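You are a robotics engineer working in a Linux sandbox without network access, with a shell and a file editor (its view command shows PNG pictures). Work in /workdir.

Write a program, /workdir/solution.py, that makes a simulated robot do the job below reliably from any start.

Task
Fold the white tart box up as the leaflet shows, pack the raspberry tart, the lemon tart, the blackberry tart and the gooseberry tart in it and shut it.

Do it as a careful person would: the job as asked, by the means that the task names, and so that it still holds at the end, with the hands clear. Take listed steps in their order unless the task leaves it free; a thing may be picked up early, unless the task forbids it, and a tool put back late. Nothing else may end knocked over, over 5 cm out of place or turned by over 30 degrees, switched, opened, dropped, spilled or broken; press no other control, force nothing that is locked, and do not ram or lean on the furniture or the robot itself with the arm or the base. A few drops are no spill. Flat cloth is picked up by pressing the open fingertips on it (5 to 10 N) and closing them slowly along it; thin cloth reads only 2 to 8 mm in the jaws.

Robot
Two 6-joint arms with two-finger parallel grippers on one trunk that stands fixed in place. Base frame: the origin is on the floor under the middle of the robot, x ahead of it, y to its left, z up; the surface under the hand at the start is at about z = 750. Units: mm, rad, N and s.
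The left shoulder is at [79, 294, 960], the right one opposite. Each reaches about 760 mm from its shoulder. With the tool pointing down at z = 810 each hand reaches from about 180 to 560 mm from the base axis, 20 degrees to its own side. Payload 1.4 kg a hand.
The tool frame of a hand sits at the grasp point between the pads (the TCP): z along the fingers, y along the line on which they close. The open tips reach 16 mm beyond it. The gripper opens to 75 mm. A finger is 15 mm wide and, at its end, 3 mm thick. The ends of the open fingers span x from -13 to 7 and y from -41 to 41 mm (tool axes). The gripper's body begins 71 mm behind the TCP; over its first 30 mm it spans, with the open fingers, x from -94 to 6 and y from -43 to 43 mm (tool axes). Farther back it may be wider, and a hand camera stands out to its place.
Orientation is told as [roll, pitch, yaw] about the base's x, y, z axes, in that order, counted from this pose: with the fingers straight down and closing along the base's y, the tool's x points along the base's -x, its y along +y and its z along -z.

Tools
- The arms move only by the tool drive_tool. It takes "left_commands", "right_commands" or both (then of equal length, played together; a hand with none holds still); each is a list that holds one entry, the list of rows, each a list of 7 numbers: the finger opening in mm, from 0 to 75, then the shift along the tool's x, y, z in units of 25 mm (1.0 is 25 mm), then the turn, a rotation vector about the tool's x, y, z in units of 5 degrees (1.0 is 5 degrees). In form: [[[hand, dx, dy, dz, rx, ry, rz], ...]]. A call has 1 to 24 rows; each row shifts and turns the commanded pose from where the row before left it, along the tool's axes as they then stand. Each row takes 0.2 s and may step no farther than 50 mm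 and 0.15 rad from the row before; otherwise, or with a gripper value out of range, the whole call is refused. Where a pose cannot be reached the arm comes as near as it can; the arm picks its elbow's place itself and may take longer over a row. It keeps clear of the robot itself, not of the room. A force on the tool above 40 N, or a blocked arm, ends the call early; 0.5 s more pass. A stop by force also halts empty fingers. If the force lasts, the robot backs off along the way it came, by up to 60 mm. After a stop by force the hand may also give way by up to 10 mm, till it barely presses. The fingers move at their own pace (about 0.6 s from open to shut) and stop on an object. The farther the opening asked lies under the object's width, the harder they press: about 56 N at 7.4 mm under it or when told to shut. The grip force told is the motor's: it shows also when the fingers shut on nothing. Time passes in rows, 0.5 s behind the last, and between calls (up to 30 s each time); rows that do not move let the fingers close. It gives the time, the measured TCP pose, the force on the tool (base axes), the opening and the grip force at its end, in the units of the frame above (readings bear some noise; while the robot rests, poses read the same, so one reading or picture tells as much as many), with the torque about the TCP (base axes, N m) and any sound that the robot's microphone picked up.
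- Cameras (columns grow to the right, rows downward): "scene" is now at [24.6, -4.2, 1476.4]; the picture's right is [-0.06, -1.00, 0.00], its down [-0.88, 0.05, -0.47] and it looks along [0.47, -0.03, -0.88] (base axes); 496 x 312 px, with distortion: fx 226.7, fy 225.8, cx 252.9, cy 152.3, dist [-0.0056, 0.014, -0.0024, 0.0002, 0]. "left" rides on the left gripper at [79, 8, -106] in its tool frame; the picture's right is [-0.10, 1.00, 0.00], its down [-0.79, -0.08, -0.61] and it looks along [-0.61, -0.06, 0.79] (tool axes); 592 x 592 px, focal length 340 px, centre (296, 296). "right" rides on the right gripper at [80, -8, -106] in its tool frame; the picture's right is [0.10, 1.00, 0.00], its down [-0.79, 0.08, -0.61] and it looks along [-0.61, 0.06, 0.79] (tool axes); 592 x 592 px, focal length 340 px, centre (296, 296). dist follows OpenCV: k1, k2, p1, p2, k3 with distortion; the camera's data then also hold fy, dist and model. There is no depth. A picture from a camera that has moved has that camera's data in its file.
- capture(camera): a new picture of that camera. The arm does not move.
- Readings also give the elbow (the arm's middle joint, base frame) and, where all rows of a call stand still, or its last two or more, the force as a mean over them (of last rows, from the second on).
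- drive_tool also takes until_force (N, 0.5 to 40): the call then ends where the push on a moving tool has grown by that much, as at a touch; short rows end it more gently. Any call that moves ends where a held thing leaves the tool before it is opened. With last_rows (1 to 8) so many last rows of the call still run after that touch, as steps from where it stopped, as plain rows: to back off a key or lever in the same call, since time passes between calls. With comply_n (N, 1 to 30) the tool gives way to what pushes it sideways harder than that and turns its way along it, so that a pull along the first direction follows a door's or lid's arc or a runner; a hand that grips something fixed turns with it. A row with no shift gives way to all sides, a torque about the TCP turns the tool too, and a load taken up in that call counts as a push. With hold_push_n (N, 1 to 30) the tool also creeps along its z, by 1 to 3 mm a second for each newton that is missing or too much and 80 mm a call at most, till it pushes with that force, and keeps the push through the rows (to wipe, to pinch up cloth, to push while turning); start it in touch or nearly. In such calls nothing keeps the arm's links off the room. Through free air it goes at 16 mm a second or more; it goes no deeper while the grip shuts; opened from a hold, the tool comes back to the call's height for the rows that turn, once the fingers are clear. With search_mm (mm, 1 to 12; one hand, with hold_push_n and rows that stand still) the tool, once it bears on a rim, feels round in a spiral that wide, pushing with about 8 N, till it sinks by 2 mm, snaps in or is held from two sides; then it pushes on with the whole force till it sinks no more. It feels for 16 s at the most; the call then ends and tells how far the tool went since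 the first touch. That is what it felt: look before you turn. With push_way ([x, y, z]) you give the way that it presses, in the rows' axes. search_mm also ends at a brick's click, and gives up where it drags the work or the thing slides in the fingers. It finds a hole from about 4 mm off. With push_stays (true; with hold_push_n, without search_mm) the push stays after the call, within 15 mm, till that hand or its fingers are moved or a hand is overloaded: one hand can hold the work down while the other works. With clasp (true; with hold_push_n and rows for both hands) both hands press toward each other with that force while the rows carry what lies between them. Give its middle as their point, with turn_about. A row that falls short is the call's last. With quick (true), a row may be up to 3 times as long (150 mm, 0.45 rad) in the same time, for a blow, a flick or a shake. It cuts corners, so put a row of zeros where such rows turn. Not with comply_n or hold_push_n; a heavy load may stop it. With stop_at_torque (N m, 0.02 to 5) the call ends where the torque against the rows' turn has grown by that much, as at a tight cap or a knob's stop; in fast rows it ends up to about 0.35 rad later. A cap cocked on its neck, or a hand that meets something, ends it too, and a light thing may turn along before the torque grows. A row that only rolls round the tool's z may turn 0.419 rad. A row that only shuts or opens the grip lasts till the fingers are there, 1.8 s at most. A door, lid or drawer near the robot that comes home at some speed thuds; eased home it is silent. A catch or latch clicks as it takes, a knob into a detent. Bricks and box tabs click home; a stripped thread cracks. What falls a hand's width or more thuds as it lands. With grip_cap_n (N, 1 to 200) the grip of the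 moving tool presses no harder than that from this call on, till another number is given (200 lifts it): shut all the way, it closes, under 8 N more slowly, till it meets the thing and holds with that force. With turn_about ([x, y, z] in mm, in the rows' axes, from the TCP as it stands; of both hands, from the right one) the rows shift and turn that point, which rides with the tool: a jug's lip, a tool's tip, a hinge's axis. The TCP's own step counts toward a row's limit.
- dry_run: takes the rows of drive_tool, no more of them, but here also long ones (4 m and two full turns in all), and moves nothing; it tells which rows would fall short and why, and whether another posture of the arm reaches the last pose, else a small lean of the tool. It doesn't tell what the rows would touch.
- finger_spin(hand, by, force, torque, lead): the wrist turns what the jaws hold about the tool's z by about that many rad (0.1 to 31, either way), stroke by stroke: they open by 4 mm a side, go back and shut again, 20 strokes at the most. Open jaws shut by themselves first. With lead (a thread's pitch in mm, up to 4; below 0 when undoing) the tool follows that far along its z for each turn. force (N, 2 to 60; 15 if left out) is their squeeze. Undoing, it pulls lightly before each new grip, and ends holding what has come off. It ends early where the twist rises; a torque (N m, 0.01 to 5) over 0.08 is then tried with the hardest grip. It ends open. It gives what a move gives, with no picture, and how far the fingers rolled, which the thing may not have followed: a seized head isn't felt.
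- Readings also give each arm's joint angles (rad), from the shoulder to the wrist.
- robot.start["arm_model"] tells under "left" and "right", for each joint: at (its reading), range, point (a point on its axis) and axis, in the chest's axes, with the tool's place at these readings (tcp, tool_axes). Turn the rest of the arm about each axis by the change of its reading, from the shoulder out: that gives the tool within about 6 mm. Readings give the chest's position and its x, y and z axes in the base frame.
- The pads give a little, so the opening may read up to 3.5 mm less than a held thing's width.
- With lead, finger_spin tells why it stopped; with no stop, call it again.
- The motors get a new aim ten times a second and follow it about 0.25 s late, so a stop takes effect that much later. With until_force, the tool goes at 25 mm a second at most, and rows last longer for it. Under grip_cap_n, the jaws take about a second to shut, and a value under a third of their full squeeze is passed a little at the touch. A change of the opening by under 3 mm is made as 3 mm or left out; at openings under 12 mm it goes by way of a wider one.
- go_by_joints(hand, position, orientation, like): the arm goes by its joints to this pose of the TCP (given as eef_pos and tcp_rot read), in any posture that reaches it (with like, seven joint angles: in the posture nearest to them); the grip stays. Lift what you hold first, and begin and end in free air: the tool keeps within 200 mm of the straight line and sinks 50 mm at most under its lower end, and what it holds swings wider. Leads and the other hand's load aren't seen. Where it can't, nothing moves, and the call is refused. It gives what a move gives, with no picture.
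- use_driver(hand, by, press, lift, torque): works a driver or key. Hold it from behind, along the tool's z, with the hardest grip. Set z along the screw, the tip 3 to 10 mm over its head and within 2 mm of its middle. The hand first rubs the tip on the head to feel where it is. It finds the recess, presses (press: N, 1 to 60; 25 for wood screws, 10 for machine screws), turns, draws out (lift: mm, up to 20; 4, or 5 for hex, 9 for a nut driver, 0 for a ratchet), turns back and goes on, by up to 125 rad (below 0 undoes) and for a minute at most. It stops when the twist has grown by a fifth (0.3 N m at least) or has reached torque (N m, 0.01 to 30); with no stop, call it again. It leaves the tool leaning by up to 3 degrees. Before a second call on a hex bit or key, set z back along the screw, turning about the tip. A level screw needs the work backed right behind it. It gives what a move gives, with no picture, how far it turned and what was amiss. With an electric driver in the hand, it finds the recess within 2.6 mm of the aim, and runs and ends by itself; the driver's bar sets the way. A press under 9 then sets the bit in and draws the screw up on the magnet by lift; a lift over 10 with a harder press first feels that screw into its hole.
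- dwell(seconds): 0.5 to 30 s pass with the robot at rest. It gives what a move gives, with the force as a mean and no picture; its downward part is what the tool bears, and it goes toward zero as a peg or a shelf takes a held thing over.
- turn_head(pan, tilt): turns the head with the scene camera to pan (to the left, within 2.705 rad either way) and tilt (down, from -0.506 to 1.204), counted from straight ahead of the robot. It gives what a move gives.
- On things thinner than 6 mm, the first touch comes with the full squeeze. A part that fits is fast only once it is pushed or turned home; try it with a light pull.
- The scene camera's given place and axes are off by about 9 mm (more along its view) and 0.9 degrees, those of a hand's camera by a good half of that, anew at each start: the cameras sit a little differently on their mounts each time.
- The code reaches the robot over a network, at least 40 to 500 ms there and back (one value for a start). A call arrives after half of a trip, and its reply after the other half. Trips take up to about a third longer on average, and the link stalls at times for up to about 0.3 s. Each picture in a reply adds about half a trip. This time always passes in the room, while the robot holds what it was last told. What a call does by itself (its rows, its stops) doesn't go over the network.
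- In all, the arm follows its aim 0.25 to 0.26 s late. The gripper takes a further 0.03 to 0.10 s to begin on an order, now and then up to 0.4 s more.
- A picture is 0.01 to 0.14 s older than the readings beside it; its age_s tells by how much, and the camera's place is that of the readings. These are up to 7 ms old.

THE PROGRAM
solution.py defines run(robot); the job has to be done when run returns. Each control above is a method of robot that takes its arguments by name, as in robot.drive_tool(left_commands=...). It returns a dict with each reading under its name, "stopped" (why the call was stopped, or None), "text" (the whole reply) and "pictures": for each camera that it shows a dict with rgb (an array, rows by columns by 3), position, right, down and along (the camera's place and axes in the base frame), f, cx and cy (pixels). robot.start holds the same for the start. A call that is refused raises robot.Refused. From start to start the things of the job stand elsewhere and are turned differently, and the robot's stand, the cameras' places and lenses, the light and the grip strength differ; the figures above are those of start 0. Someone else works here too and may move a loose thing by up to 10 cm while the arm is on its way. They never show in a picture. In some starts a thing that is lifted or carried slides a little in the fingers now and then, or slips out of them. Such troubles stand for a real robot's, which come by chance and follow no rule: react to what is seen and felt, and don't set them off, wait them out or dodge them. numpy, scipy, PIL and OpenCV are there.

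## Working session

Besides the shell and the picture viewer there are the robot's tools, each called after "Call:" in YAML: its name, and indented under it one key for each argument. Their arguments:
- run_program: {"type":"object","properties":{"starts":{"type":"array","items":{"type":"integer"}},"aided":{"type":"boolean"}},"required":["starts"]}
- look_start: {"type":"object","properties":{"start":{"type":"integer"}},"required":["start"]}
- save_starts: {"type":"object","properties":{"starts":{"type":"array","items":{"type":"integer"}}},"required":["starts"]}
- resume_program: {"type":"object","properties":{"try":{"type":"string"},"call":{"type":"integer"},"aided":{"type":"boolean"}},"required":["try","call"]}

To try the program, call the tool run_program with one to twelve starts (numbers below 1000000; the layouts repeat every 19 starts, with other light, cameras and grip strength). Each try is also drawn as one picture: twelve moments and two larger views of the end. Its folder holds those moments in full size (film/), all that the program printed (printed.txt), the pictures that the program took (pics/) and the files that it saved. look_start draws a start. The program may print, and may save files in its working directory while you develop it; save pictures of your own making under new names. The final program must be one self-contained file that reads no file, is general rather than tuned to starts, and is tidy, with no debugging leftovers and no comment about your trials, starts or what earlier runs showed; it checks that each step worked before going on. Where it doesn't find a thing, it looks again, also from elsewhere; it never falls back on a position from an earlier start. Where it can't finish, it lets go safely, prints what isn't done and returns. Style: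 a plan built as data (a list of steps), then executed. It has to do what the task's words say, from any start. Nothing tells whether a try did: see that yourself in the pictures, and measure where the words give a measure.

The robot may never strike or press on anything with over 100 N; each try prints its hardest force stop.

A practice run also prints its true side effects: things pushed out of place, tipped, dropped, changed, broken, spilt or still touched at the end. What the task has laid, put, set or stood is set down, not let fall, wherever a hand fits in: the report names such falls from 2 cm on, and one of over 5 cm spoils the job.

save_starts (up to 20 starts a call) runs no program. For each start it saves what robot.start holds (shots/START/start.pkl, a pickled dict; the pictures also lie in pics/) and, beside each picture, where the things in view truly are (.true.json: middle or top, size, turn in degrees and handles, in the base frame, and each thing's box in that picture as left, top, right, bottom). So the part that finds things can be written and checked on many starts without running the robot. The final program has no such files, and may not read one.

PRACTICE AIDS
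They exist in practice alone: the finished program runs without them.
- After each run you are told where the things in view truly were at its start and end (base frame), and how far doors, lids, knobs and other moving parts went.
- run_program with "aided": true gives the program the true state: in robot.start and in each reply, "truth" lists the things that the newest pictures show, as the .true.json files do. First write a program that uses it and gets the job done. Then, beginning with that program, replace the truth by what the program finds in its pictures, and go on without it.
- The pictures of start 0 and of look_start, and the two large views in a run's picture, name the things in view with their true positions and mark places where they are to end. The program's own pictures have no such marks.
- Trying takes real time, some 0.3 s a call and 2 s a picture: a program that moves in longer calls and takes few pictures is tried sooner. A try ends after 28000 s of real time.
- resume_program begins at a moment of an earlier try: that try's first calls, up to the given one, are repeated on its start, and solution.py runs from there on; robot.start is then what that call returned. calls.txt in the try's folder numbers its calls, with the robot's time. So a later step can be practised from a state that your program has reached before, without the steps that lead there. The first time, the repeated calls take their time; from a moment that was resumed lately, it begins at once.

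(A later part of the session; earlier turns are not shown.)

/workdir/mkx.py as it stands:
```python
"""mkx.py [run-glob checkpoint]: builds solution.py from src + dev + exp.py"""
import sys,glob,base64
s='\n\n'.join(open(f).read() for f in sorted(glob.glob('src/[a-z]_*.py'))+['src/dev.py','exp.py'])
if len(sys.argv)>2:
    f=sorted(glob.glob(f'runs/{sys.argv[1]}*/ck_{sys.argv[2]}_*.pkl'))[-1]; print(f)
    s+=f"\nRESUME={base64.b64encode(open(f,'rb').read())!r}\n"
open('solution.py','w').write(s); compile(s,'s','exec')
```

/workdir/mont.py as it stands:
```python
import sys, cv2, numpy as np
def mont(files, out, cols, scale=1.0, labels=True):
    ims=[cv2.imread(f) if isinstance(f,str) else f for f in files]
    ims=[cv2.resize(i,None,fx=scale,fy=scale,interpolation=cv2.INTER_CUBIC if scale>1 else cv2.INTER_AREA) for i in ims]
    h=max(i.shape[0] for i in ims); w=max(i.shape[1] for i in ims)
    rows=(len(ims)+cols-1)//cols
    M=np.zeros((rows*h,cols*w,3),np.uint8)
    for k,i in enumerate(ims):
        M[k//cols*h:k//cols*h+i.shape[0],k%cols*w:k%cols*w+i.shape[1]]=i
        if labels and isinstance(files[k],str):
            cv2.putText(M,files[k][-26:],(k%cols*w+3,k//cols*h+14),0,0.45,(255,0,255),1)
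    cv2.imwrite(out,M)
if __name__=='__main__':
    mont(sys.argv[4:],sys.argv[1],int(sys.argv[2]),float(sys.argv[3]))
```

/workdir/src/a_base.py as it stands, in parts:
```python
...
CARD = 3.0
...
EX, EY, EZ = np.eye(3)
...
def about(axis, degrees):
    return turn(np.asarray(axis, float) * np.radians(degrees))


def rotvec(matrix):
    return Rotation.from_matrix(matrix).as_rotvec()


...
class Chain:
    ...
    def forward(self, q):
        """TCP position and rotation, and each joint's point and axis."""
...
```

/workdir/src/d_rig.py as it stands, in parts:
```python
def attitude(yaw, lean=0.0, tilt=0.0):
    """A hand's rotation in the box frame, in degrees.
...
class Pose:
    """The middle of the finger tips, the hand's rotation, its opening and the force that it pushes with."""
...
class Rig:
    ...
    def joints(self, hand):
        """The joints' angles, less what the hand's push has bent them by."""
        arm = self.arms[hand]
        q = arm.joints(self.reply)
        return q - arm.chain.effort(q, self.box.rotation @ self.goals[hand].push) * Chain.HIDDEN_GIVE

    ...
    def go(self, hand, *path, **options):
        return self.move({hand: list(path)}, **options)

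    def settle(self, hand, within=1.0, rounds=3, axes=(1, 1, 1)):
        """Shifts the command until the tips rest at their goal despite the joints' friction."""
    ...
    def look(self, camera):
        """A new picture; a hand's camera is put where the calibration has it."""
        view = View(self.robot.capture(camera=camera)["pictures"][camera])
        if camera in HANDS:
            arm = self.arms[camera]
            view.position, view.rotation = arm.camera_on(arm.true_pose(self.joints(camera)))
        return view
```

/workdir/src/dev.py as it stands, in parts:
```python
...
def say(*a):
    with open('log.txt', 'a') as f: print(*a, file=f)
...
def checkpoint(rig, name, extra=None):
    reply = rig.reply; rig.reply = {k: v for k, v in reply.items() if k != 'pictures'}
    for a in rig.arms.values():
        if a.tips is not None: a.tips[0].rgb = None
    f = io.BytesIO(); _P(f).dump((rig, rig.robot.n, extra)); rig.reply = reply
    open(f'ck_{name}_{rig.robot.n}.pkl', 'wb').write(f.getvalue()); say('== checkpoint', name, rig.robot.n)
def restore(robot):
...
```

Call:
resume_program:
  try: "007_start0"
  call: 28
  aided: true

```text
start 0: the program ran to its end; ended at 83 s after 32 calls; force stops 0; side effects: none; picture: runs/016_start0/film.png
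truly, at the start (base frame, mm): white tart box middle [444.0, -156.0, 751.0], turned 166.0 degrees; raspberry tart middle [341.0, 183.0, 763.0], turned -32.0 degrees; white tart box inside top [444.0, -158.0, 753.0], turned 166.0 degrees; lemon tart middle [415.0, 138.0, 763.0], turned -32.0 degrees; blackberry tart middle [386.0, 256.0, 763.0], turned -32.0 degrees; gooseberry tart middle [460.0, 211.0, 763.0], turned -32.0 degrees; white tart box right side middle [336.0, -129.0, 751.0], turned to 0.0 degrees (shut 90.0, open 0.0); small baking sheet middle [401.0, 197.0, 755.0], turned -32.0 degrees; white tart box right front ear middle [365.0, -16.0, 751.0], turned to -0.0 degrees (shut 90.0, open 0.0); white tart box right back ear middle [309.0, -242.0, 751.0], turned to 0.0 degrees (shut 90.0, open 0.0); white tart box front wall middle [472.0, -44.0, 751.0], turned to -0.0 degrees (shut 90.0, open 0.0); white tart box wall top middle [479.0, -17.0, 751.0], turned to -0.0 degrees (shut 90.0, open 0.0); white tart box inner wall middle [486.0, 10.0, 751.0], turned to 0.0 degrees (shut 90.0, open 0.0); white tart box back wall middle [416.0, -269.0, 751.0], turned to -0.0 degrees (shut 90.0, open 0.0); white tart box left side middle [552.0, -183.0, 751.0], turned to 0.0 degrees (shut 90.0, open 0.0); white tart box left front ear middle [580.0, -69.0, 751.0], turned to -0.0 degrees (shut 90.0, open 0.0)
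truly, at the end (base frame, mm): white tart box middle [439.0, -157.0, 752.0], turned 166.0 degrees; raspberry tart middle [341.0, 183.0, 763.0], turned -32.0 degrees; white tart box inside top [439.0, -159.0, 753.0], turned 166.0 degrees; lemon tart middle [415.0, 138.0, 763.0], turned -32.0 degrees; blackberry tart middle [386.0, 256.0, 763.0], turned -32.0 degrees; gooseberry tart middle [460.0, 211.0, 763.0], turned -32.0 degrees; white tart box left side middle [547.0, -183.0, 756.0], turned to 11.5 degrees (shut 90.0, open 0.0); white tart box front wall middle [466.0, -44.0, 752.0], turned to 0.1 degrees (shut 90.0, open 0.0); white tart box back wall middle [412.0, -270.0, 752.0], turned to -0.0 degrees (shut 90.0, open 0.0); white tart box right side middle [331.0, -131.0, 752.0], turned to 0.0 degrees (shut 90.0, open 0.0); white tart box left front ear middle [574.0, -69.0, 756.0], turned to -0.0 degrees (shut 90.0, open 0.0); white tart box wall top middle [473.0, -17.0, 752.0], turned to -0.0 degrees (shut 90.0, open 0.0); white tart box left back ear middle [519.0, -296.0, 756.0], turned to 0.0 degrees (shut 90.0, open 0.0); white tart box inner wall middle [479.0, 10.0, 752.0], turned to -0.0 degrees (shut 90.0, open 0.0); white tart box right front ear middle [359.0, -17.0, 752.0], turned to 0.1 degrees (shut 90.0, open 0.0); white tart box right back ear middle [304.0, -244.0, 752.0], turned to 0.2 degrees (shut 90.0, open 0.0)
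truly, parts that move: white tart box right side turns from 90 (shut) to 0 (open) degrees: 0 at the start, 0 to 0 on the way, 0 at the end; white tart box right front ear turns from 90 (shut) to 0 (open) degrees: -0 at the start, -0 to 0.1 on the way, 0.1 at the end; white tart box right back ear turns from 90 (shut) to 0 (open) degrees: 0 at the start, 0 to 0.2 on the way, 0.2 at the end; white tart box front wall turns from 90 (shut) to 0 (open) degrees: -0 at the start, -0 to 0.2 on the way, 0.1 at the end; white tart box wall top turns from 90 (shut) to 0 (open) degrees: -0 at the start, -0 to -0 on the way, -0 at the end; white tart box inner wall turns from 90 (shut) to 0 (open) degrees: 0 at the start, 0 to 0 on the way, -0 at the end; white tart box back wall turns from 90 (shut) to 0 (open) degrees: -0 at the start, -0 to 0.1 on the way, -0 at the end; white tart box left side turns from 90 (shut) to 0 (open) degrees: 0 at the start, 0 to 28.6 on the way, 11.5 at the end
```

```bash
cd /workdir && ./lg 30
```

```text
/workdir/runs/016_start0
#29 r g[102,0,23] e[9.6,6.3,4.4] w75 F[-5,-4,1] r[2,-2,-1] M[7,-1,1] G0 B444,-156,751,-14  
#30 r g[102,0,6] e[-3.8,-2.0,-1.1] w75 F[9,6,1] r[0,1,0] M[6,1,1] G0 B444,-156,752,-14  
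#31 r g[102,0,6] e[4.2,3.2,2.6] w75 F[-8,-6,1] r[1,-1,0] M[7,-2,-5] G0 B444,-156,752,-14  
#32 r g[102,0,6] e[-3.9,-2.7,-3.7] w75 F[8,6,-1] r[0,1,0] M[1,-2,1] G0 B443,-157,752,-14  
#33 r g[102,0,6] e[5.4,3.0,2.5] w75 F[-8,-5,1] r[1,-1,0] M[7,-1,-7] G0 B443,-157,752,-14  
#34 r g[102,0,1] e[3.8,2.8,4.5] w75 F[-3,-3,0] r[0,0,0] M[1,-1,-5] G0 B443,-157,752,-14  
#35 r g[102,0,1] e[6.4,3.1,0.7] w75 F[-1,-1,22] r[1,-1,0] M[-3,-41,-2] G0 B443,-157,751,-14  
#37 r g[100,0,1] e[4.9,3.0,-0.1] w65 F[5,3,23] r[1,0,0] M[-21,79,-15] G10 B446,-157,751,-14  
#38 r g[100,0,2] e[4.1,4.3,0.0] w65 F[5,1,22] r[1,0,0] M[-14,84,-12] G10 B446,-157,751,-14 FS1 
#39 r g[100,0,2] e[3.7,4.4,-0.4] w65 F[5,0,22] r[1,1,0] M[-10,92,-14] G10 B446,-157,751,-14 FS2 
#40 r g[100,0,3] e[3.2,4.4,-0.2] w65 F[5,1,22] r[1,0,0] M[-4,90,-10] G10 B446,-157,751,-14 FS3 
#41 r g[100,0,4] e[2.9,4.2,-0.5] w65 F[5,1,22] r[2,0,0] M[-3,100,-13] G10 B446,-157,751,-14 FS6 
#42 r g[100,0,6] e[2.5,4.0,-0.6] w65 F[6,2,22] r[1,1,0] M[-6,100,-19] G8 B446,-157,751,-14 FS10 
#43 r g[99,0,9] e[2.7,3.6,-0.5] w62 F[3,-1,22] r[1,0,0] M[4,79,-18] G14 B445,-157,751,-14 FS16 
#45 r g[98,0,12] e[2.5,3.7,-1.0] w61 F[7,0,22] r[1,1,1] M[2,89,-20] G11 B445,-157,751,-14 FS22 
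#46 r g[97,0,15] e[2.8,3.8,-1.1] w61 F[6,2,23] r[1,1,1] M[7,79,-20] G8 B445,-157,751,-14 FS29 
#47 r g[93,0,20] e[-3.6,4.3,-5.9] w38 F[4,1,20] r[1,2,1] M[1,28,5] G0 B443,-157,751,-14 FS12 
#49 r g[89,0,23] e[-12.9,5.1,-16.0] w0 F[2,1,13] r[1,5,2] M[-2,-4,-2] G43 B444,-157,751,-14 FS12 
#50 r g[84,0,26] e[-11.4,5.0,-19.3] w0 F[4,2,13] r[1,6,2] M[5,-10,7] G43 B442,-157,751,-14 FS12 
#51 r g[79,0,27] e[-8.7,4.6,-20.7] w0 F[5,1,12] r[0,5,3] M[7,-13,6] G43 B441,-158,751,-14 FS12 
#53 r g[79,0,27] e[7.1,5.4,8.3] w73 F[5,0,23] r[0,-1,1] M[3,-6,10] G0 B441,-157,751,-14 FS12 
#55 r g[79,0,27] e[7.1,2.2,10.6] w74 F[0,-3,5] r[0,-2,0] M[-2,0,4] G0 B441,-157,751,-14 FS12 
#56 r g[29,0,87] e[6.8,7.2,1.8] w75 F[3,3,-3] r[1,0,1] M[7,2,6] G0 B439,-157,752,-14 FS12 
#59 r g[29,0,97] e[4.3,3.4,0.0] w75 F[3,3,-3] r[0,0,1] M[6,-2,9] G0 B439,-157,752,-14 FS12 
```

```bash
cd /workdir
cat > exp.py <<'E'
def run(robot):
    rig, _ = restore(robot)
    rng=np.random.default_rng(0); D=[]
    h='right'; arm=rig.arms[h]
    def send(qs):
        rows=[]; p,r=arm.command
        for q in qs:
            p2,r2=arm.chain.forward(q)[:2]; rows.append([75.]+[float(v) for v in np.r_[r.T@(p2-p)/25, rotvec(r.T@r2)/np.radians(5)]]); p,r=p2,r2
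        rig.reply=rig.robot.drive_tool(right_commands=[rows]); arm.q=qs[-1]; arm.command=p,r
        D.append((np.array(qs),arm.joints(rig.reply),rig.reply[h+'_contact_force'],rig.reply[h+'_ft_torque']))
    for P in (Pose([100,0,70],attitude(90),75),Pose([-90,0,70],attitude(0,10),75)):
        rig.go(h,P); q0=arm.q.copy()
        for k in range(25):
            q=q0+rng.uniform(-1,1,6)*[.03,.03,.04,.08,.08,.08]; n=rng.integers(2,6); qa=arm.q
            send([qa+(q-qa)*(i+1)/n for i in range(n)])
            if k%3==0:
                for it in range(3): send([arm.q+(q-D[-1][1])])
        send([(arm.q+q0)/2,q0])
    pickle.dump(D,open('D.pkl','wb'))
E
python3 mkx.py 007 cal
```

```text
runs/007_start0/ck_cal_28.pkl
```

Call:
resume_program:
  try: "007_start0"
  call: 28
  aided: true

```text
start 0: the program ran to its end; ended at 153 s after 108 calls; force stops 0; side effects: none; picture: runs/017_start0/film.png
truly, at the start (base frame, mm): white tart box middle [444.0, -156.0, 751.0], turned 166.0 degrees; raspberry tart middle [341.0, 183.0, 763.0], turned -32.0 degrees; white tart box inside top [444.0, -158.0, 753.0], turned 166.0 degrees; lemon tart middle [415.0, 138.0, 763.0], turned -32.0 degrees; blackberry tart middle [386.0, 256.0, 763.0], turned -32.0 degrees; gooseberry tart middle [460.0, 211.0, 763.0], turned -32.0 degrees; white tart box right side middle [336.0, -129.0, 751.0], turned to 0.0 degrees (shut 90.0, open 0.0); small baking sheet middle [401.0, 197.0, 755.0], turned -32.0 degrees; white tart box right front ear middle [365.0, -16.0, 751.0], turned to -0.0 degrees (shut 90.0, open 0.0); white tart box right back ear middle [309.0, -242.0, 751.0], turned to 0.0 degrees (shut 90.0, open 0.0); white tart box front wall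 middle [472.0, -44.0, 751.0], turned to -0.0 degrees (shut 90.0, open 0.0); white tart box wall top middle [479.0, -17.0, 751.0], turned to -0.0 degrees (shut 90.0, open 0.0); white tart box inner wall middle [486.0, 10.0, 751.0], turned to 0.0 degrees (shut 90.0, open 0.0); white tart box back wall middle [416.0, -269.0, 751.0], turned to -0.0 degrees (shut 90.0, open 0.0); white tart box left side middle [552.0, -183.0, 751.0], turned to 0.0 degrees (shut 90.0, open 0.0); white tart box left front ear middle [580.0, -69.0, 751.0], turned to -0.0 degrees (shut 90.0, open 0.0)
truly, at the end (base frame, mm): white tart box middle [444.0, -156.0, 751.0], turned 166.0 degrees; raspberry tart middle [341.0, 183.0, 763.0], turned -32.0 degrees; white tart box inside top [444.0, -158.0, 753.0], turned 166.0 degrees; lemon tart middle [415.0, 138.0, 763.0], turned -32.0 degrees; blackberry tart middle [386.0, 256.0, 763.0], turned -32.0 degrees; gooseberry tart middle [460.0, 211.0, 763.0], turned -32.0 degrees; white tart box right side middle [336.0, -129.0, 751.0], turned to 0.0 degrees (shut 90.0, open 0.0); white tart box right back ear middle [309.0, -242.0, 751.0], turned to 0.0 degrees (shut 90.0, open 0.0); white tart box right front ear middle [365.0, -16.0, 751.0], turned to -0.0 degrees (shut 90.0, open 0.0); white tart box back wall middle [416.0, -269.0, 751.0], turned to -0.0 degrees (shut 90.0, open 0.0); white tart box front wall middle [472.0, -44.0, 751.0], turned to -0.0 degrees (shut 90.0, open 0.0); white tart box wall top middle [479.0, -17.0, 751.0], turned to -0.0 degrees (shut 90.0, open 0.0); white tart box inner wall middle [486.0, 10.0, 751.0], turned to 0.0 degrees (shut 90.0, open 0.0); white tart box left side middle [552.0, -183.0, 751.0],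 turned to 0.0 degrees (shut 90.0, open 0.0); white tart box right lid wing middle [290.0, -356.0, 751.0], turned to 0.0 degrees (shut 90.0, open 0.0); white tart box left back ear middle [524.0, -296.0, 751.0], turned to 0.0 degrees (shut 90.0, open 0.0)
truly, parts that move: white tart box right side turns from 90 (shut) to 0 (open) degrees: 0 at the start, 0 to 0 on the way, 0 at the end; white tart box right front ear turns from 90 (shut) to 0 (open) degrees: -0 at the start, -0 to -0 on the way, -0 at the end; white tart box right back ear turns from 90 (shut) to 0 (open) degrees: 0 at the start, 0 to 0 on the way, 0 at the end; white tart box front wall turns from 90 (shut) to 0 (open) degrees: -0 at the start, -0 to -0 on the way, -0 at the end; white tart box wall top turns from 90 (shut) to 0 (open) degrees: -0 at the start, -0 to -0 on the way, -0 at the end; white tart box inner wall turns from 90 (shut) to 0 (open) degrees: 0 at the start, 0 to 0 on the way, 0 at the end; white tart box back wall turns from 90 (shut) to 0 (open) degrees: -0 at the start, -0 to -0 on the way, -0 at the end; white tart box left side turns from 90 (shut) to 0 (open) degrees: 0 at the start, 0 to 0 on the way, 0 at the end
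```

```bash
cd /workdir && cat > k3.py <<'E'
import pickle,glob,numpy as np
D=pickle.load(open(sorted(glob.glob('runs/*/D.pkl'))[-1],'rb'))
for i in range(1,30):
    print(len(D[i][0]),'dcmd',((D[i][0][-1]-D[i-1][0][-1])*1000).round().astype(int),'dq',((D[i][1]-D[i-1][1])*1000).round().astype(int),'err',((D[i][1]-D[i][0][-1])*1000).round().astype(int))
import matplotlib; matplotlib.use('Agg'); import matplotlib.pyplot as P
f,a=P.subplots(2,3,figsize=(13,7))
dc=np.array([D[i][0][-1]-D[i-1][0][-1] for i in range(1,len(D))]); e=np.array([D[i][1]-D[i][0][-1] for i in range(1,len(D))])
for j in range(6): a.flat[j].scatter(dc[:,j].clip(-.15,.15)*1e3,e[:,j]*1e3,c=np.arange(len(dc))>len(dc)/2,s=14,cmap='bwr'); a.flat[j].grid()
P.tight_layout(); P.savefig('v/a.png',dpi=75)
E
python3 k3.py
```

```text
1 dcmd [  3 -12  16 -18  11  12] dq [ 5 -3  2 -9 12 13] err [ -2  20 -30  27 -11 -11]
1 dcmd [-1 -9 14 -9 -1 -1] dq [  0 -11  20 -14   2   1] err [ -1  19 -23  21  -8  -9]
1 dcmd [-1  2 -7  5 -3 -2] dq [  0  -8  14 -10   2   2] err [ 0 10 -3  6 -2 -4]
4 dcmd [   4   35   48  149 -137  -18] dq [   3   34   21  152 -123   -5] err [ -2   8 -30   8  12   8]
3 dcmd [-42  11 -61   8  86 -89] dq [-38   9 -46   6  65 -85] err [  2   6 -15   7  -9  12]
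3 dcmd [  0 -36  40 -35  12  13] dq [  0 -15  22 -19  18  -3] err [  2  27 -33  22  -3  -4]
1 dcmd [ -2 -27  33 -22   3   4] dq [ -3 -40  53 -27   0   0] err [  0  13 -13  18  -5  -7]
1 dcmd [  2  14 -20   4   3   3] dq [  1  16 -45   1   0   1] err [ -1  16 -38  15  -8 -10]
1 dcmd [ 1 -3 26  3  2  3] dq [ 0 -8 56 -2  3  1] err [ -1  10  -8  11  -7 -12]
5 dcmd [ 57  67 -37  16   4  -9] dq [ 59  52 -28   1   5   3] err [ 1 -5  1 -4 -6  0]
2 dcmd [-17 -27 -30 -26  32  87] dq [-19 -15 -33 -14  31  70] err [ -1   7  -2   9  -8 -17]
3 dcmd [-22   3   1  17 -88 -87] dq [-21  -3   2   2 -68 -57] err [ 0  1 -1 -7 13 12]
1 dcmd [  0  -1   1   7 -13 -12] dq [  1   0  -5  12 -13 -13] err [ 0  2 -7 -2 12 11]
1 dcmd [-1 -1  6 -5  0  1] dq [-1 -2  4  1 -4 -5] err [ 0  1 -8  5  7  6]
1 dcmd [ 0  1  1 -6  5  6] dq [-1  2 10 -3  0  0] err [0 2 1 8 3 0]
5 dcmd [ -7   4 -27  43  79 -19] dq [ -6   4 -39  38  68  -8] err [  1   2 -11   3  -9  11]
4 dcmd [  39  -34   20 -109  -54   89] dq [ 36 -23  15 -93 -37  65] err [ -2  12 -16  19   8 -13]
2 dcmd [-49  21 -11 -10  21 -80] dq [-47   9  -6 -14   5 -50] err [  1   0 -11  15  -7  16]
1 dcmd [ -1   0  11 -15   7 -16] dq [  1  10  -5 -13   8 -15] err [  3  11 -27  18  -7  16]
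1 dcmd [ -2 -10  16  -3   0  -1] dq [ -3 -10  36  -9   4  -6] err [ 2 11 -7 12 -3 11]
1 dcmd [  1   0 -20   6  -4   6] dq [ -1   0 -44   6  -1   0] err [  0  11 -31  12   0   5]
5 dcmd [ 40  -1  52  56 -79  64] dq [ 35  -5  71  44 -67  47] err [ -5   8 -12   0  12 -12]
5 dcmd [-14  45 -35  10  82  59] dq [-10  40 -36  18  59  59] err [ -1   2 -13   9 -12 -12]
2 dcmd [ 31 -30  21  12 -15 -33] dq [ 31 -13  -3  19   2  -9] err [ -1  19 -36  16   5  13]
1 dcmd [  1 -19  36 -16  -5 -13] dq [  0 -22  45  -4  -5 -14] err [ -1  16 -28  29   4  11]
1 dcmd [  0   3  -9 -13   1   2] dq [ -1  -7   9 -27   0  -3] err [ -2   5 -10  15   4   7]
1 dcmd [  1  11 -18  15   0   5] dq [ 2  2 -6 -3  0  0] err [-2 -3  2 -3  3  2]
3 dcmd [-15  20   4 -47  36  29] dq [-12  23  -6 -28  24  18] err [ 2  0 -8 16 -9 -9]
4 dcmd [  14  -42   -5  139   37 -125] dq [ 15 -29  -6 119  37 -98] err [ 2 12 -9 -4 -8 17]Traceback (most recent call last):
  File "/workdir/k3.py", line 5, in <module>
    import matplotlib; matplotlib.use('Agg'); import matplotlib.pyplot as P
    ^^^^^^^^^^^^^^^^^
ModuleNotFoundError: No module named 'matplotlib'
```

```bash
cd /workdir && python3 - <<'E'
s=open('exp.py').read()
i=s.index("    for P in"); 
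s=s[:i]+'''    for P in (Pose([100,0,70],attitude(90),75),):
        rig.go(h,P); send([arm.q]*3)
        for j,step in ((2,.01),(1,.008),(3,.015)):
            e=np.eye(6)[j]*step
            for sg in (1,1,0,1,1,-1,-1,0,-1,-1,-1,1,1):
                send([arm.q+sg*e]+[arm.q+sg*e]*2)
    pickle.dump(D,open('D.pkl','wb'))
'''
open('exp.py','w').write(s)
s=open('k3.py').read()
s=s[:s.index('import matplotlib')].replace('range(1,30)','range(1,len(D))').replace(".astype(int))\n",".astype(int),D[i][2])\n")+"print(D[0][1])\n"
open('k3.py','w').write(s)
E
python3 mkx.py 007 cal
```

```text
runs/007_start0/ck_cal_28.pkl
```

Call:
resume_program:
  try: "007_start0"
  call: 28
  aided: true

```text
start 0: the program ran to its end; ended at 88 s after 41 calls; force stops 0; side effects: none; picture: runs/018_start0/film.png
truly, at the start (base frame, mm): white tart box middle [444.0, -156.0, 751.0], turned 166.0 degrees; raspberry tart middle [341.0, 183.0, 763.0], turned -32.0 degrees; white tart box inside top [444.0, -158.0, 753.0], turned 166.0 degrees; lemon tart middle [415.0, 138.0, 763.0], turned -32.0 degrees; blackberry tart middle [386.0, 256.0, 763.0], turned -32.0 degrees; gooseberry tart middle [460.0, 211.0, 763.0], turned -32.0 degrees; white tart box right side middle [336.0, -129.0, 751.0], turned to 0.0 degrees (shut 90.0, open 0.0); small baking sheet middle [401.0, 197.0, 755.0], turned -32.0 degrees; white tart box right front ear middle [365.0, -16.0, 751.0], turned to -0.0 degrees (shut 90.0, open 0.0); white tart box right back ear middle [309.0, -242.0, 751.0], turned to 0.0 degrees (shut 90.0, open 0.0); white tart box front wall middle [472.0, -44.0, 751.0], turned to -0.0 degrees (shut 90.0, open 0.0); white tart box wall top middle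 [479.0, -17.0, 751.0], turned to -0.0 degrees (shut 90.0, open 0.0); white tart box inner wall middle [486.0, 10.0, 751.0], turned to 0.0 degrees (shut 90.0, open 0.0); white tart box back wall middle [416.0, -269.0, 751.0], turned to -0.0 degrees (shut 90.0, open 0.0); white tart box left side middle [552.0, -183.0, 751.0], turned to 0.0 degrees (shut 90.0, open 0.0); white tart box left front ear middle [580.0, -69.0, 751.0], turned to -0.0 degrees (shut 90.0, open 0.0)
truly, at the end (base frame, mm): white tart box middle [444.0, -156.0, 751.0], turned 166.0 degrees; raspberry tart middle [341.0, 183.0, 763.0], turned -32.0 degrees; white tart box inside top [444.0, -158.0, 753.0], turned 166.0 degrees; lemon tart middle [415.0, 138.0, 763.0], turned -32.0 degrees; blackberry tart middle [386.0, 256.0, 763.0], turned -32.0 degrees; gooseberry tart middle [460.0, 211.0, 763.0], turned -32.0 degrees; white tart box left side middle [552.0, -183.0, 751.0], turned to 0.0 degrees (shut 90.0, open 0.0); white tart box left back ear middle [524.0, -296.0, 751.0], turned to 0.0 degrees (shut 90.0, open 0.0); white tart box left front ear middle [580.0, -69.0, 751.0], turned to -0.0 degrees (shut 90.0, open 0.0); white tart box back wall middle [416.0, -269.0, 751.0], turned to -0.0 degrees (shut 90.0, open 0.0); white tart box front wall middle [472.0, -44.0, 751.0], turned to -0.0 degrees (shut 90.0, open 0.0); white tart box wall top middle [479.0, -17.0, 751.0], turned to -0.0 degrees (shut 90.0, open 0.0); white tart box inner wall middle [486.0, 10.0, 751.0], turned to 0.0 degrees (shut 90.0, open 0.0); white tart box right side middle [336.0, -129.0, 751.0], turned to 0.0 degrees (shut 90.0, open 0.0); tart box leaflet middle [747.0, -53.0, 883.0], turned -106.0 degrees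; white tart box left lid wing middle [487.0, -405.0, 751.0], turned to 0.0 degrees (shut 90.0, open 0.0)
truly, parts that move: white tart box right side turns from 90 (shut) to 0 (open) degrees: 0 at the start, 0 to 0 on the way, 0 at the end; white tart box right front ear turns from 90 (shut) to 0 (open) degrees: -0 at the start, -0 to -0 on the way, -0 at the end; white tart box right back ear turns from 90 (shut) to 0 (open) degrees: 0 at the start, 0 to 0 on the way, 0 at the end; white tart box front wall turns from 90 (shut) to 0 (open) degrees: -0 at the start, -0 to -0 on the way, -0 at the end; white tart box wall top turns from 90 (shut) to 0 (open) degrees: -0 at the start, -0 to -0 on the way, -0 at the end; white tart box inner wall turns from 90 (shut) to 0 (open) degrees: 0 at the start, 0 to 0 on the way, 0 at the end; white tart box back wall turns from 90 (shut) to 0 (open) degrees: -0 at the start, -0 to -0 on the way, -0 at the end; white tart box left side turns from 90 (shut) to 0 (open) degrees: 0 at the start, 0 to 0 on the way, 0 at the end
```

```bash
cd /workdir && python3 k3.py
```

```text
3 dcmd [ 0  0 10  0  0  0] dq [-1  2 18 -4  1 -3] err [ -3  20 -45  23  -5   5] [-5.4, -2.4, -0.9]
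3 dcmd [ 0  0 10  0  0  0] dq [  1  -7  39 -11   1  -1] err [ -2  14 -16  12  -4   5] [10.2, 4.2, -0.6]
3 dcmd [0 0 0 0 0 0] dq [ 0  0 -1  0  0  0] err [ -2  14 -16  12  -4   5] [10.0, 2.4, 0.4]
3 dcmd [ 0  0 10  0  0  0] dq [-1 -4 12 -3 -1 -2] err [ -3  10 -15  10  -5   2] [7.8, 2.4, 1.1]
3 dcmd [ 0  0 10  0  0  0] dq [ 1 -2 23 -6  0 -1] err [-2  8 -1  3 -5  1] [11.2, 3.9, -1.0]
3 dcmd [  0   0 -10   0   0   0] dq [  1   0 -28   4   2   2] err [ -1   8 -19   7  -3   3] [-10.9, -3.0, 0.3]
3 dcmd [  0   0 -10   0   0   0] dq [ 1 -3 15 -8 -1  0] err [-1  5  6 -1 -4  3] [9.6, 3.9, -0.8]
3 dcmd [0 0 0 0 0 0] dq [0 0 0 0 0 0] err [-1  5  5  0 -4  3] [9.4, 2.8, -0.9]
3 dcmd [  0   0 -10   0   0   0] dq [  0   1 -33   8   1   1] err [ -1   6 -18   7  -3   4] [-10.0, -3.2, -0.7]
3 dcmd [  0   0 -10   0   0   0] dq [  0  -7  23 -13   0   0] err [-1 -1 15 -5 -3  4] [-1.2, 0.3, -2.5]
3 dcmd [  0   0 -10   0   0   0] dq [ -1  10 -42  11   0  -1] err [ -1   9 -17   6  -3   3] [6.5, 1.4, -0.5]
3 dcmd [ 0  0 10  0  0  0] dq [ 1  0 11  1 -1  1] err [ -1   9 -16   7  -4   4] [5.5, 1.8, 0.3]
3 dcmd [ 0  0 10  0  0  0] dq [ 0  1 13  1  1  0] err [  0  10 -13   8  -3   4] [7.9, 2.4, 0.7]
3 dcmd [0 8 0 0 0 0] dq [-1 -2  7 -8 -1 -1] err [-1  0 -6 -1 -4  3] [-3.9, -1.0, 1.0]
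3 dcmd [0 8 0 0 0 0] dq [ 0  4 26 -5  1  0] err [-2 -4 20 -6 -3  3] [-1.3, -0.1, -1.8]
3 dcmd [0 0 0 0 0 0] dq [ 0 -3  5 -4  1  0] err [-2 -7 24 -9 -2  3] [-1.0, -0.1, -1.7]
3 dcmd [0 8 0 0 0 0] dq [ -1  11 -25   6  -2  -1] err [-2 -4  0 -4 -4  2] [-1.3, 0.7, 1.6]
3 dcmd [0 8 0 0 0 0] dq [ 2  2 20 -6  1  1] err [  0  -9  19 -10  -3   3] [4.1, 1.4, 0.4]
3 dcmd [ 0 -8  0  0  0  0] dq [  2   1 -22   8  -1  -1] err [ 1  0 -2 -2 -4  3] [-9.0, -4.9, 0.1]
3 dcmd [ 0 -8  0  0  0  0] dq [ -3   0 -18   9   0   0] err [ -2   8 -20   7  -4   3] [-9.2, -4.1, -0.2]
3 dcmd [0 0 0 0 0 0] dq [0 0 0 0 0 0] err [ -2   8 -20   7  -4   3] [-8.3, -3.5, 0.4]
3 dcmd [ 0 -8  0  0  0  0] dq [  0 -10  25  -7   0   0] err [-1  6  5  0 -4  3] [10.3, 4.3, -0.2]
3 dcmd [ 0 -8  0  0  0  0] dq [  1   1 -23   6   1   0] err [  0  15 -18   6  -3   2] [-0.5, -0.1, -0.7]
3 dcmd [ 0 -8  0  0  0  0] dq [ -2 -10  13  -1   0   1] err [-2 13 -5  5 -3  4] [3.2, 2.0, -2.8]
3 dcmd [0 8 0 0 0 0] dq [ 2 -8  3 -9  2  0] err [ 0 -3 -1 -4 -2  4] [-10.0, -3.3, -0.3]
3 dcmd [0 8 0 0 0 0] dq [-1  6  3  1 -1  0] err [-1 -5  1 -3 -3  4] [-1.3, -0.5, 1.9]
3 dcmd [ 0  0  0 15  0  0] dq [-1  4  4  9 -1 -1] err [-2 -1  6 -9 -4  3] [-3.8, -2.0, -1.0]
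3 dcmd [ 0  0  0 15  0  0] dq [  1   0 -10  22   1   1] err [-1  0 -4 -1 -3  4] [-9.2, -2.8, -0.5]
3 dcmd [0 0 0 0 0 0] dq [0 0 0 0 0 0] err [-1  0 -4 -1 -3  4] [-8.8, -3.0, -0.8]
3 dcmd [ 0  0  0 15  0  0] dq [-1  3  1 14 -1  0] err [-2  3 -4 -2 -4  4] [5.3, 1.5, 1.1]
3 dcmd [ 0  0  0 15  0  0] dq [  1   2 -12  23   0  -1] err [ -1   5 -16   6  -4   3] [-10.3, -3.5, -0.1]
3 dcmd [  0   0   0 -15   0   0] dq [  2   0   3 -12   0   0] err [  1   5 -13   9  -4   3] [-8.0, -2.9, -1.1]
3 dcmd [  0   0   0 -15   0   0] dq [  2  10  -7 -12   1   0] err [  3  15 -20  12  -3   3] [-3.0, -2.1, -2.0]
3 dcmd [0 0 0 0 0 0] dq [ 0  2 -4  2  0  0] err [  3  17 -24  14  -3   3] [-2.0, -1.7, -1.8]
3 dcmd [  0   0   0 -15   0   0] dq [  0   0 -12  -9   1   0] err [  3  17 -36  21  -2   3] [-9.4, -3.3, -0.2]
3 dcmd [  0   0   0 -15   0   0] dq [ -1  -1  14 -22  -1   1] err [  2  16 -22  13  -4   3] [7.7, 2.8, 0.3]
3 dcmd [  0   0   0 -15   0   0] dq [ -1  -7  22 -29   1   0] err [ 0  9  0  0 -2  3] [11.4, 4.2, 0.3]
3 dcmd [ 0  0  0 15  0  0] dq [  0   0 -13  14  -2   1] err [  0   9 -13  -1  -4   4] [-1.3, -0.9, -0.2]
3 dcmd [ 0  0  0 15  0  0] dq [-1 -2  2 15  1 -1] err [ -1   7 -11   0  -3   3] [3.4, 1.7, 0.5]
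[ 0.33845359  1.1331705   0.62846934  1.32737873  1.59251489 -1.00222019]
```

```bash
cd /workdir
python3 - <<'E'
import json,glob,numpy as np
for n in range(19):
    T={}
    for f in glob.glob(f'shots/{n}/pics/*.true.json'):
        for t in json.load(open(f))['things']: T[t['name']]=t
    b=T['white tart box']; s=T.get('small baking sheet'); l=T.get('tart box leaflet')
    th=np.radians(b['yaw']-180); R=np.array([[np.cos(th),-np.sin(th)],[np.sin(th),np.cos(th)]]); c=np.array(b['centre'][:2])
    loc=lambda t: ((np.array(t['centre'][:2])-c)@R).round().astype(int).tolist() if t else None
    dl=c-[60,300]; dr=c-[60,-300]
    print(n,c.astype(int),int((b['yaw'])%360-180),'sheet',s and s['centre'][:2],'inbox',loc(s),'leaf',l and l['centre'][:2],loc(l),l and l['yaw'],'L',int(np.hypot(*dl)),int(np.degrees(np.arctan2(dl[1],dl[0]))-((b['yaw'])%360-180)),'R',int(np.hypot(*dr)),int(np.degrees(np.arctan2(dr[1],dr[0]))-((b['yaw'])%360-180)))
E
python3 mont.py v/a.png 4 0.8 shots/{1,3,6,8,11,15,16,18}/pics/000_scene.png
```

```text
0 [ 444 -156] -14 sheet [401.0, 197.0] inbox [-127, 332] leaf None None None L 596 -35 R 410 34
1 [ 386 -235] 28 sheet [429.0, 101.0] inbox [196, 276] leaf None None None L 626 -86 R 332 -16
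2 [ 430 -143] -18 sheet [433.0, 219.0] inbox [-109, 345] leaf None None None L 577 -32 R 401 40
3 [463 -73] -19 sheet [381.0, 270.0] inbox [-189, 298] leaf None None None L 549 -23 R 462 48
4 [391 -58] 10 sheet None inbox None leaf None None None L 487 -57 R 410 26
5 [ 442 -164] -17 sheet None inbox None leaf None None None L 601 -33 R 405 36
6 [ 445 -288] -25 sheet None inbox None leaf None None None L 702 -31 R 385 26
7 [ 378 -173] 27 sheet [319.0, 159.0] inbox [98, 323] leaf None None None L 569 -83 R 342 -5
8 [319 -92] 30 sheet [388.0, 260.0] inbox [236, 270] leaf None None None L 469 -86 R 332 8
9 [ 456 -169] 13 sheet [463.0, 177.0] inbox [85, 336] leaf None None None L 613 -62 R 417 5
10 [380 -71] -2 sheet [435.0, 260.0] inbox [43, 333] leaf None None None L 489 -47 R 393 37
11 [ 360 -307] -18 sheet None inbox None leaf None None None L 677 -45 R 300 16
12 [ 417 -142] -21 sheet [414.0, 197.0] inbox [-124, 315] leaf None None None L 568 -30 R 390 44
13 [407 -90] 6 sheet [449.0, 270.0] inbox [79, 354] leaf None None None L 522 -54 R 405 25
14 [ 350 -206] -19 sheet [400.0, 123.0] inbox [-60, 327] leaf None None None L 583 -41 R 304 36
15 [ 446 -288] 4 sheet [348.0, 75.0] inbox [-72, 369] leaf None None None L 703 -60 R 386 -2
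16 [ 296 -219] -16 sheet None inbox None leaf None None None L 570 -49 R 249 34
17 [457 -79] 8 sheet [504.0, 261.0] inbox [94, 330] leaf None None None L 548 -51 R 454 21
18 [ 332 -243] -12 sheet [283.0, 97.0] inbox [-119, 322] leaf [613.0, -284.0] [283, 18] -87.0 L 607 -51 R 277 23
```

View /workdir/v/a.png

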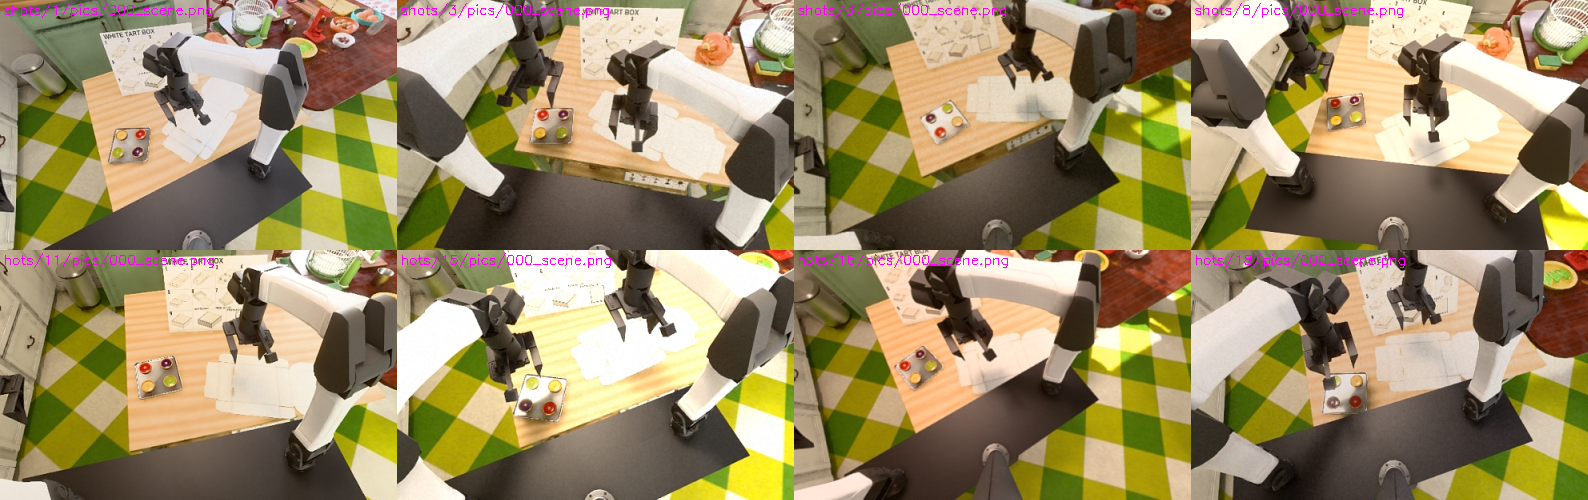

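```bash
cd /workdir
cat > exp.py <<'E'
class Crease:
    def __init__(s, point, out, length, flip=False):
        s.p, s.u, s.L = np.r_[point, CARD], np.r_[out, 0.], length
        s.axis = np.cross(s.u, EZ)
        y = s.u * (-1 if flip else 1); s.side = -1 if flip else 1
        s.R = np.c_[np.cross(y, -EZ), y, -EZ]
    def pose(s, d, phi, w, z=0, push=0, jaws=None):
        R = about(s.axis, phi) @ s.R
        return Pose(s.p - d * s.u + z * EZ + R[:, 1] * s.side * w / 2, R, w if jaws is None else jaws, -push * EZ)
def span(c, d, phi, s):
    # jaw width with the edge s above the tip
    a = np.radians(phi); e = np.array([np.cos(a), np.sin(a)]); n = np.array([-np.sin(a), np.cos(a)])
    o = np.array([-d, 0]) + n * s; b = o @ e
    w = -b + np.sqrt(max(b * b - o @ o + c.L ** 2, 0)); t = o + w * e
    return w, np.degrees(np.arctan2(t[1], t[0]))
def ratchet(rig, h, c, d=21, N=22, S=18, p1=30):
    rig.go(h, c.pose(d, -3, 75, 25)); rig.go(h, c.pose(d, -3, 75, 7), speed=6, rest=1); rig.settle(h, 2.5, 4, (1, 1, 0))
    rig.go(h, c.pose(d, -3, 75), c.pose(d, -3, 75, 0, N), speed=3, rest=1)
    rig.go(h, c.pose(d, -3, 70, 0, N, 0), spin=99, speed=99, rest=4, grip_cap_n=S)
    d = rig.reply[h + '_width'] - c.L
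    rig.go(h, *[c.pose(d, p, span(c, d, p, 0)[0], 0, N, 0) for p in np.linspace(0, p1, 8)], speed=20)
    say('expect', span(c, d, p1, 0))
    al = span(c, d, p1, 0)[1]
    for p2 in (25, 25, 20):
        a0 = np.radians(al - 17); w0 = d + c.L * np.cos(a0) + 2; s = c.L * np.sin(a0)
        wn = rig.reply[h + '_width']; wo = min(75, w0 + 7)
        rig.go(h, c.pose(d, 0, wo, 0, N), speed=10)
        rig.go(h, c.pose(d, 0, w0, 0, N, 0), speed=99, rest=4)
        rig.go(h, *[c.pose(d, p, max(span(c, d, p, s)[0], d), 0, N, 0) for p in np.linspace(0, p2, 8)], speed=20, rest=3)
        say('expect', span(c, d, p2, s)); al = span(c, d, p2, s)[1]
        if rig.reply[h + '_width'] < d + 8: break
    rig.go(h, c.pose(d, 0, 45, 0, N), speed=10); rig.go(h, c.pose(d, 0, 45, 0), c.pose(d, 0, 45, 70), speed=15)
def run(robot):
    rig, _ = restore(robot)
    h='right'
    ratchet(rig, h, Crease([86.5, 0], [1, 0], 49, True))
    rig.look(h)
    ratchet(rig, h, Crease([-86.5, 0], [-1, 0], 49, False), p1=25)
    rig.look(h)
    checkpoint(rig,'sides')
E
python3 mkx.py 007 cal && python3 fake.py
```

```text
runs/007_start0/ck_cal_28.pkl
FAKE FAIL Trouble('the right hand cannot reach [136.   0.   3.] of the box') ['ratchet:rig.go(h, *[c.pose(d, p, span(c, d, p, 0)[0], 0, N, 0) for p in np.linspace(0, p', 'go:return self.move({hand: list(path)}, **options)', 'move:planned = {hand: self.rows_for(hand, path) for hand, path in poses.items()}']
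```

```bash
cd /workdir && sed -i "s/d = rig.reply\[h + '_width'\] - c.L/d = np.clip(rig.reply[h + '_width'] - c.L, 12, 26)/" exp.py && python3 mkx.py 007 cal && python3 fake.py
```

```text
runs/007_start0/ck_cal_28.pkl
fake ok
```

Call:
resume_program:
  try: "007_start0"
  call: 28
  aided: true

```text
start 0: the program ran to its end; ended at 96 s after 32 calls; force stops 0; side effects: none; picture: runs/019_start0/film.png
truly, at the start (base frame, mm): white tart box middle [444.0, -156.0, 751.0], turned 166.0 degrees; raspberry tart middle [341.0, 183.0, 763.0], turned -32.0 degrees; white tart box inside top [444.0, -158.0, 753.0], turned 166.0 degrees; lemon tart middle [415.0, 138.0, 763.0], turned -32.0 degrees; blackberry tart middle [386.0, 256.0, 763.0], turned -32.0 degrees; gooseberry tart middle [460.0, 211.0, 763.0], turned -32.0 degrees; white tart box right side middle [336.0, -129.0, 751.0], turned to 0.0 degrees (shut 90.0, open 0.0); small baking sheet middle [401.0, 197.0, 755.0], turned -32.0 degrees; white tart box right front ear middle [365.0, -16.0, 751.0], turned to -0.0 degrees (shut 90.0, open 0.0); white tart box right back ear middle [309.0, -242.0, 751.0], turned to 0.0 degrees (shut 90.0, open 0.0); white tart box front wall middle [472.0, -44.0, 751.0], turned to -0.0 degrees (shut 90.0, open 0.0); white tart box wall top middle [479.0, -17.0, 751.0], turned to -0.0 degrees (shut 90.0, open 0.0); white tart box inner wall middle [486.0, 10.0, 751.0], turned to 0.0 degrees (shut 90.0, open 0.0); white tart box back wall middle [416.0, -269.0, 751.0], turned to -0.0 degrees (shut 90.0, open 0.0); white tart box left side middle [552.0, -183.0, 751.0], turned to 0.0 degrees (shut 90.0, open 0.0); white tart box left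 front ear middle [580.0, -69.0, 751.0], turned to -0.0 degrees (shut 90.0, open 0.0)
truly, at the end (base frame, mm): white tart box middle [423.0, -153.0, 752.0], turned 168.0 degrees; raspberry tart middle [341.0, 183.0, 763.0], turned -32.0 degrees; white tart box inside top [423.0, -154.0, 753.0], turned 168.0 degrees; lemon tart middle [415.0, 138.0, 763.0], turned -32.0 degrees; blackberry tart middle [386.0, 256.0, 763.0], turned -32.0 degrees; gooseberry tart middle [460.0, 211.0, 763.0], turned -32.0 degrees; white tart box right side middle [314.0, -130.0, 752.0], turned to 0.0 degrees (shut 90.0, open 0.0); white tart box right front ear middle [338.0, -15.0, 752.0], turned to 0.2 degrees (shut 90.0, open 0.0); white tart box right back ear middle [291.0, -244.0, 752.0], turned to 0.2 degrees (shut 90.0, open 0.0); white tart box front wall middle [446.0, -39.0, 752.0], turned to 0.0 degrees (shut 90.0, open 0.0); white tart box back wall middle [400.0, -266.0, 751.0], turned to -0.0 degrees (shut 90.0, open 0.0); white tart box wall top middle [452.0, -11.0, 752.0], turned to -0.0 degrees (shut 90.0, open 0.0); white tart box left side middle [531.0, -175.0, 759.0], turned to 18.5 degrees (shut 90.0, open 0.0); white tart box inner wall middle [458.0, 16.0, 752.0], turned to -0.0 degrees (shut 90.0, open 0.0); white tart box left front ear middle [554.0, -59.0, 759.0], turned to -0.0 degrees (shut 90.0, open 0.0); white tart box left back ear middle [508.0, -288.0, 759.0], turned to 0.0 degrees (shut 90.0, open 0.0)
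truly, parts that move: white tart box right side turns from 90 (shut) to 0 (open) degrees: 0 at the start, -0.1 to 0 on the way, 0 at the end; white tart box right front ear turns from 90 (shut) to 0 (open) degrees: -0 at the start, -0 to 0.2 on the way, 0.2 at the end; white tart box right back ear turns from 90 (shut) to 0 (open) degrees: 0 at the start, 0 to 0.2 on the way, 0.2 at the end; white tart box front wall turns from 90 (shut) to 0 (open) degrees: -0 at the start, -0 to 0.1 on the way, 0 at the end; white tart box wall top turns from 90 (shut) to 0 (open) degrees: -0 at the start, -0 to -0 on the way, -0 at the end; white tart box inner wall turns from 90 (shut) to 0 (open) degrees: 0 at the start, 0 to 0 on the way, -0 at the end; white tart box back wall turns from 90 (shut) to 0 (open) degrees: -0 at the start, -0 to -0 on the way, -0 at the end; white tart box left side turns from 90 (shut) to 0 (open) degrees: 0 at the start, 0 to 49.4 on the way, 18.5 at the end
```

```bash
cd /workdir && ./lg 60
```

```text
/workdir/runs/019_start0
#29 r g[103,0,26] e[8.4,5.9,4.3] w75 F[-7,-5,1] r[2,-2,-1] M[9,-1,1] G0 B444,-156,751,-14  
#30 r g[103,0,8] e[-2.6,-0.5,-2.3] w75 F[10,7,-2] r[0,1,0] M[6,6,-1] G0 B444,-156,752,-14  
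#31 r g[103,0,8] e[3.5,3.1,1.3] w75 F[-8,-5,1] r[1,0,0] M[8,-1,-5] G0 B444,-156,752,-14  
#32 r g[103,0,8] e[-4.7,-3.1,-2.5] w75 F[8,6,-1] r[0,1,0] M[0,-2,1] G0 B444,-156,752,-14  
#33 r g[103,0,8] e[4.6,2.7,0.6] w75 F[-8,-5,1] r[1,0,0] M[8,-1,-7] G0 B444,-156,752,-14  
#34 r g[103,0,8] e[-4.0,-2.7,-3.4] w75 F[9,6,-3] r[0,1,0] M[-1,4,-6] G0 B444,-156,752,-14  
#35 r g[103,0,1] e[-0.5,-1.4,0.1] w75 F[0,1,27] r[0,0,0] M[13,-89,10] G0 B443,-156,752,-14  
#36 r g[100,0,1] e[1.7,0.7,-0.0] w68 F[5,3,29] r[0,-1,0] M[-26,93,-18] G16 B445,-156,751,-14  
#37 r g[95,0,19] e[-2.6,0.5,-3.9] w62 F[4,-1,27] r[1,1,1] M[11,50,-3] G11 B445,-156,751,-14 FS44 
expect (np.float64(64.83119576812798), np.float64(41.41764295888047))
#38 r g[104,0,3] e[5.4,0.6,0.3] w72 F[2,-1,28] r[1,-1,0] M[-19,95,-8] G0 B445,-156,751,-14 FS18 
#39 r g[100,0,3] e[2.5,1.0,-0.7] w61 F[1,-1,28] r[1,0,0] M[-1,74,-11] G16 B445,-156,751,-14 FS18 
#40 r g[93,0,15] e[3.8,1.3,-1.7] w54 F[7,-1,24] r[1,0,1] M[20,46,-1] G11 B445,-156,751,-14 FS49 
expect (np.float64(57.4738842706037), np.float64(60.50029639507466))
#41 r g[99,0,3] e[9.1,0.1,-0.4] w63 F[1,-1,28] r[0,-3,0] M[-17,80,-12] G0 B445,-156,751,-14 FS22 
#42 r g[96,0,3] e[8.3,1.0,-0.2] w55 F[6,0,29] r[1,-2,0] M[0,81,-20] G16 B445,-156,751,-14 FS22 
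#43 r g[87,0,12] e[7.4,2.7,-0.5] w45 F[6,-1,24] r[1,-1,1] M[13,44,-3] G10 B435,-155,751,-13 FS47 
expect (np.float64(42.940077369267485), np.float64(83.83501273840871))
#44 r g[91,0,3] e[10.2,1.5,-0.4] w47 F[2,0,27] r[1,-2,0] M[-5,61,-11] G0 B435,-155,752,-13 FS18 
#45 r g[87,0,3] e[11.4,2.3,0.5] w46 F[3,-2,27] r[1,-2,0] M[7,60,-11] G17 B435,-155,752,-13 FS18 
#46 r g[76,0,6] e[8.1,3.5,2.2] w44 F[8,1,27] r[1,-1,2] M[10,56,6] G14 B424,-153,751,-12 FS38 
expect (np.float64(18.23003684324663), np.float64(110.0))
#47 r g[90,0,3] e[2.2,0.4,-0.2] w44 F[2,2,29] r[0,-1,1] M[-24,62,6] G15 B424,-153,752,-12 FS17 
#48 r g[90,0,73] e[2.6,1.3,-2.0] w45 F[1,0,-2] r[1,0,0] M[3,4,4] G0 B423,-153,752,-12 FS18 
#50 r g[-103,0,26] e[-4.8,-7.4,-4.0] w75 F[3,3,-2] r[-1,2,1] M[-2,6,7] G0 B423,-153,752,-12 FS18 
#51 r g[-103,0,8] e[-0.1,-1.9,0.1] w75 F[-1,1,2] r[0,0,1] M[0,8,0] G0 B423,-153,752,-12 FS18 
#52 r g[-103,0,1] e[-3.7,-2.5,1.6] w74 F[5,5,31] r[0,1,1] M[-27,119,-10] G0 B423,-153,752,-12 FS18 
#53 r g[-100,0,1] e[-13.8,-4.1,0.1] w56 F[0,1,30] r[0,3,0] M[-8,37,6] G12 B423,-153,751,-12 FS18 
#54 r g[-102,0,16] e[7.0,-1.9,-5.6] w22 F[-3,-3,20] r[-1,-3,-1] M[-1,-9,-16] G0 B423,-153,751,-12 FS18 
expect (np.float64(59.61254508565099), np.float64(30.940656961100434))
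#55 r g[-109,0,3] e[-11.0,-3.7,2.1] w68 F[-4,2,30] r[0,2,0] M[-2,-78,19] G0 B423,-153,751,-12 FS18 
#56 r g[-105,0,3] e[-3.4,-1.9,1.4] w43 F[-1,-1,27] r[0,0,0] M[3,-18,4] G6 B423,-152,751,-11 FS18 
#57 r g[-100,0,15] e[11.8,0.1,-9.0] w0 F[2,-1,17] r[0,-4,0] M[-4,15,-9] G13 B422,-152,751,-11 FS18 
expect (np.float64(56.87774849392426), np.float64(45.14609844890498))
#58 r g[-97,0,3] e[-14.5,-3.3,1.5] w44 F[-3,2,30] r[0,4,0] M[-7,-48,22] G0 B422,-152,751,-11 FS18 
#59 r g[-97,0,73] e[-0.3,0.3,-2.2] w45 F[1,1,-4] r[1,0,0] M[8,1,-3] G0 B423,-153,752,-12 FS18 
== checkpoint sides 60
```

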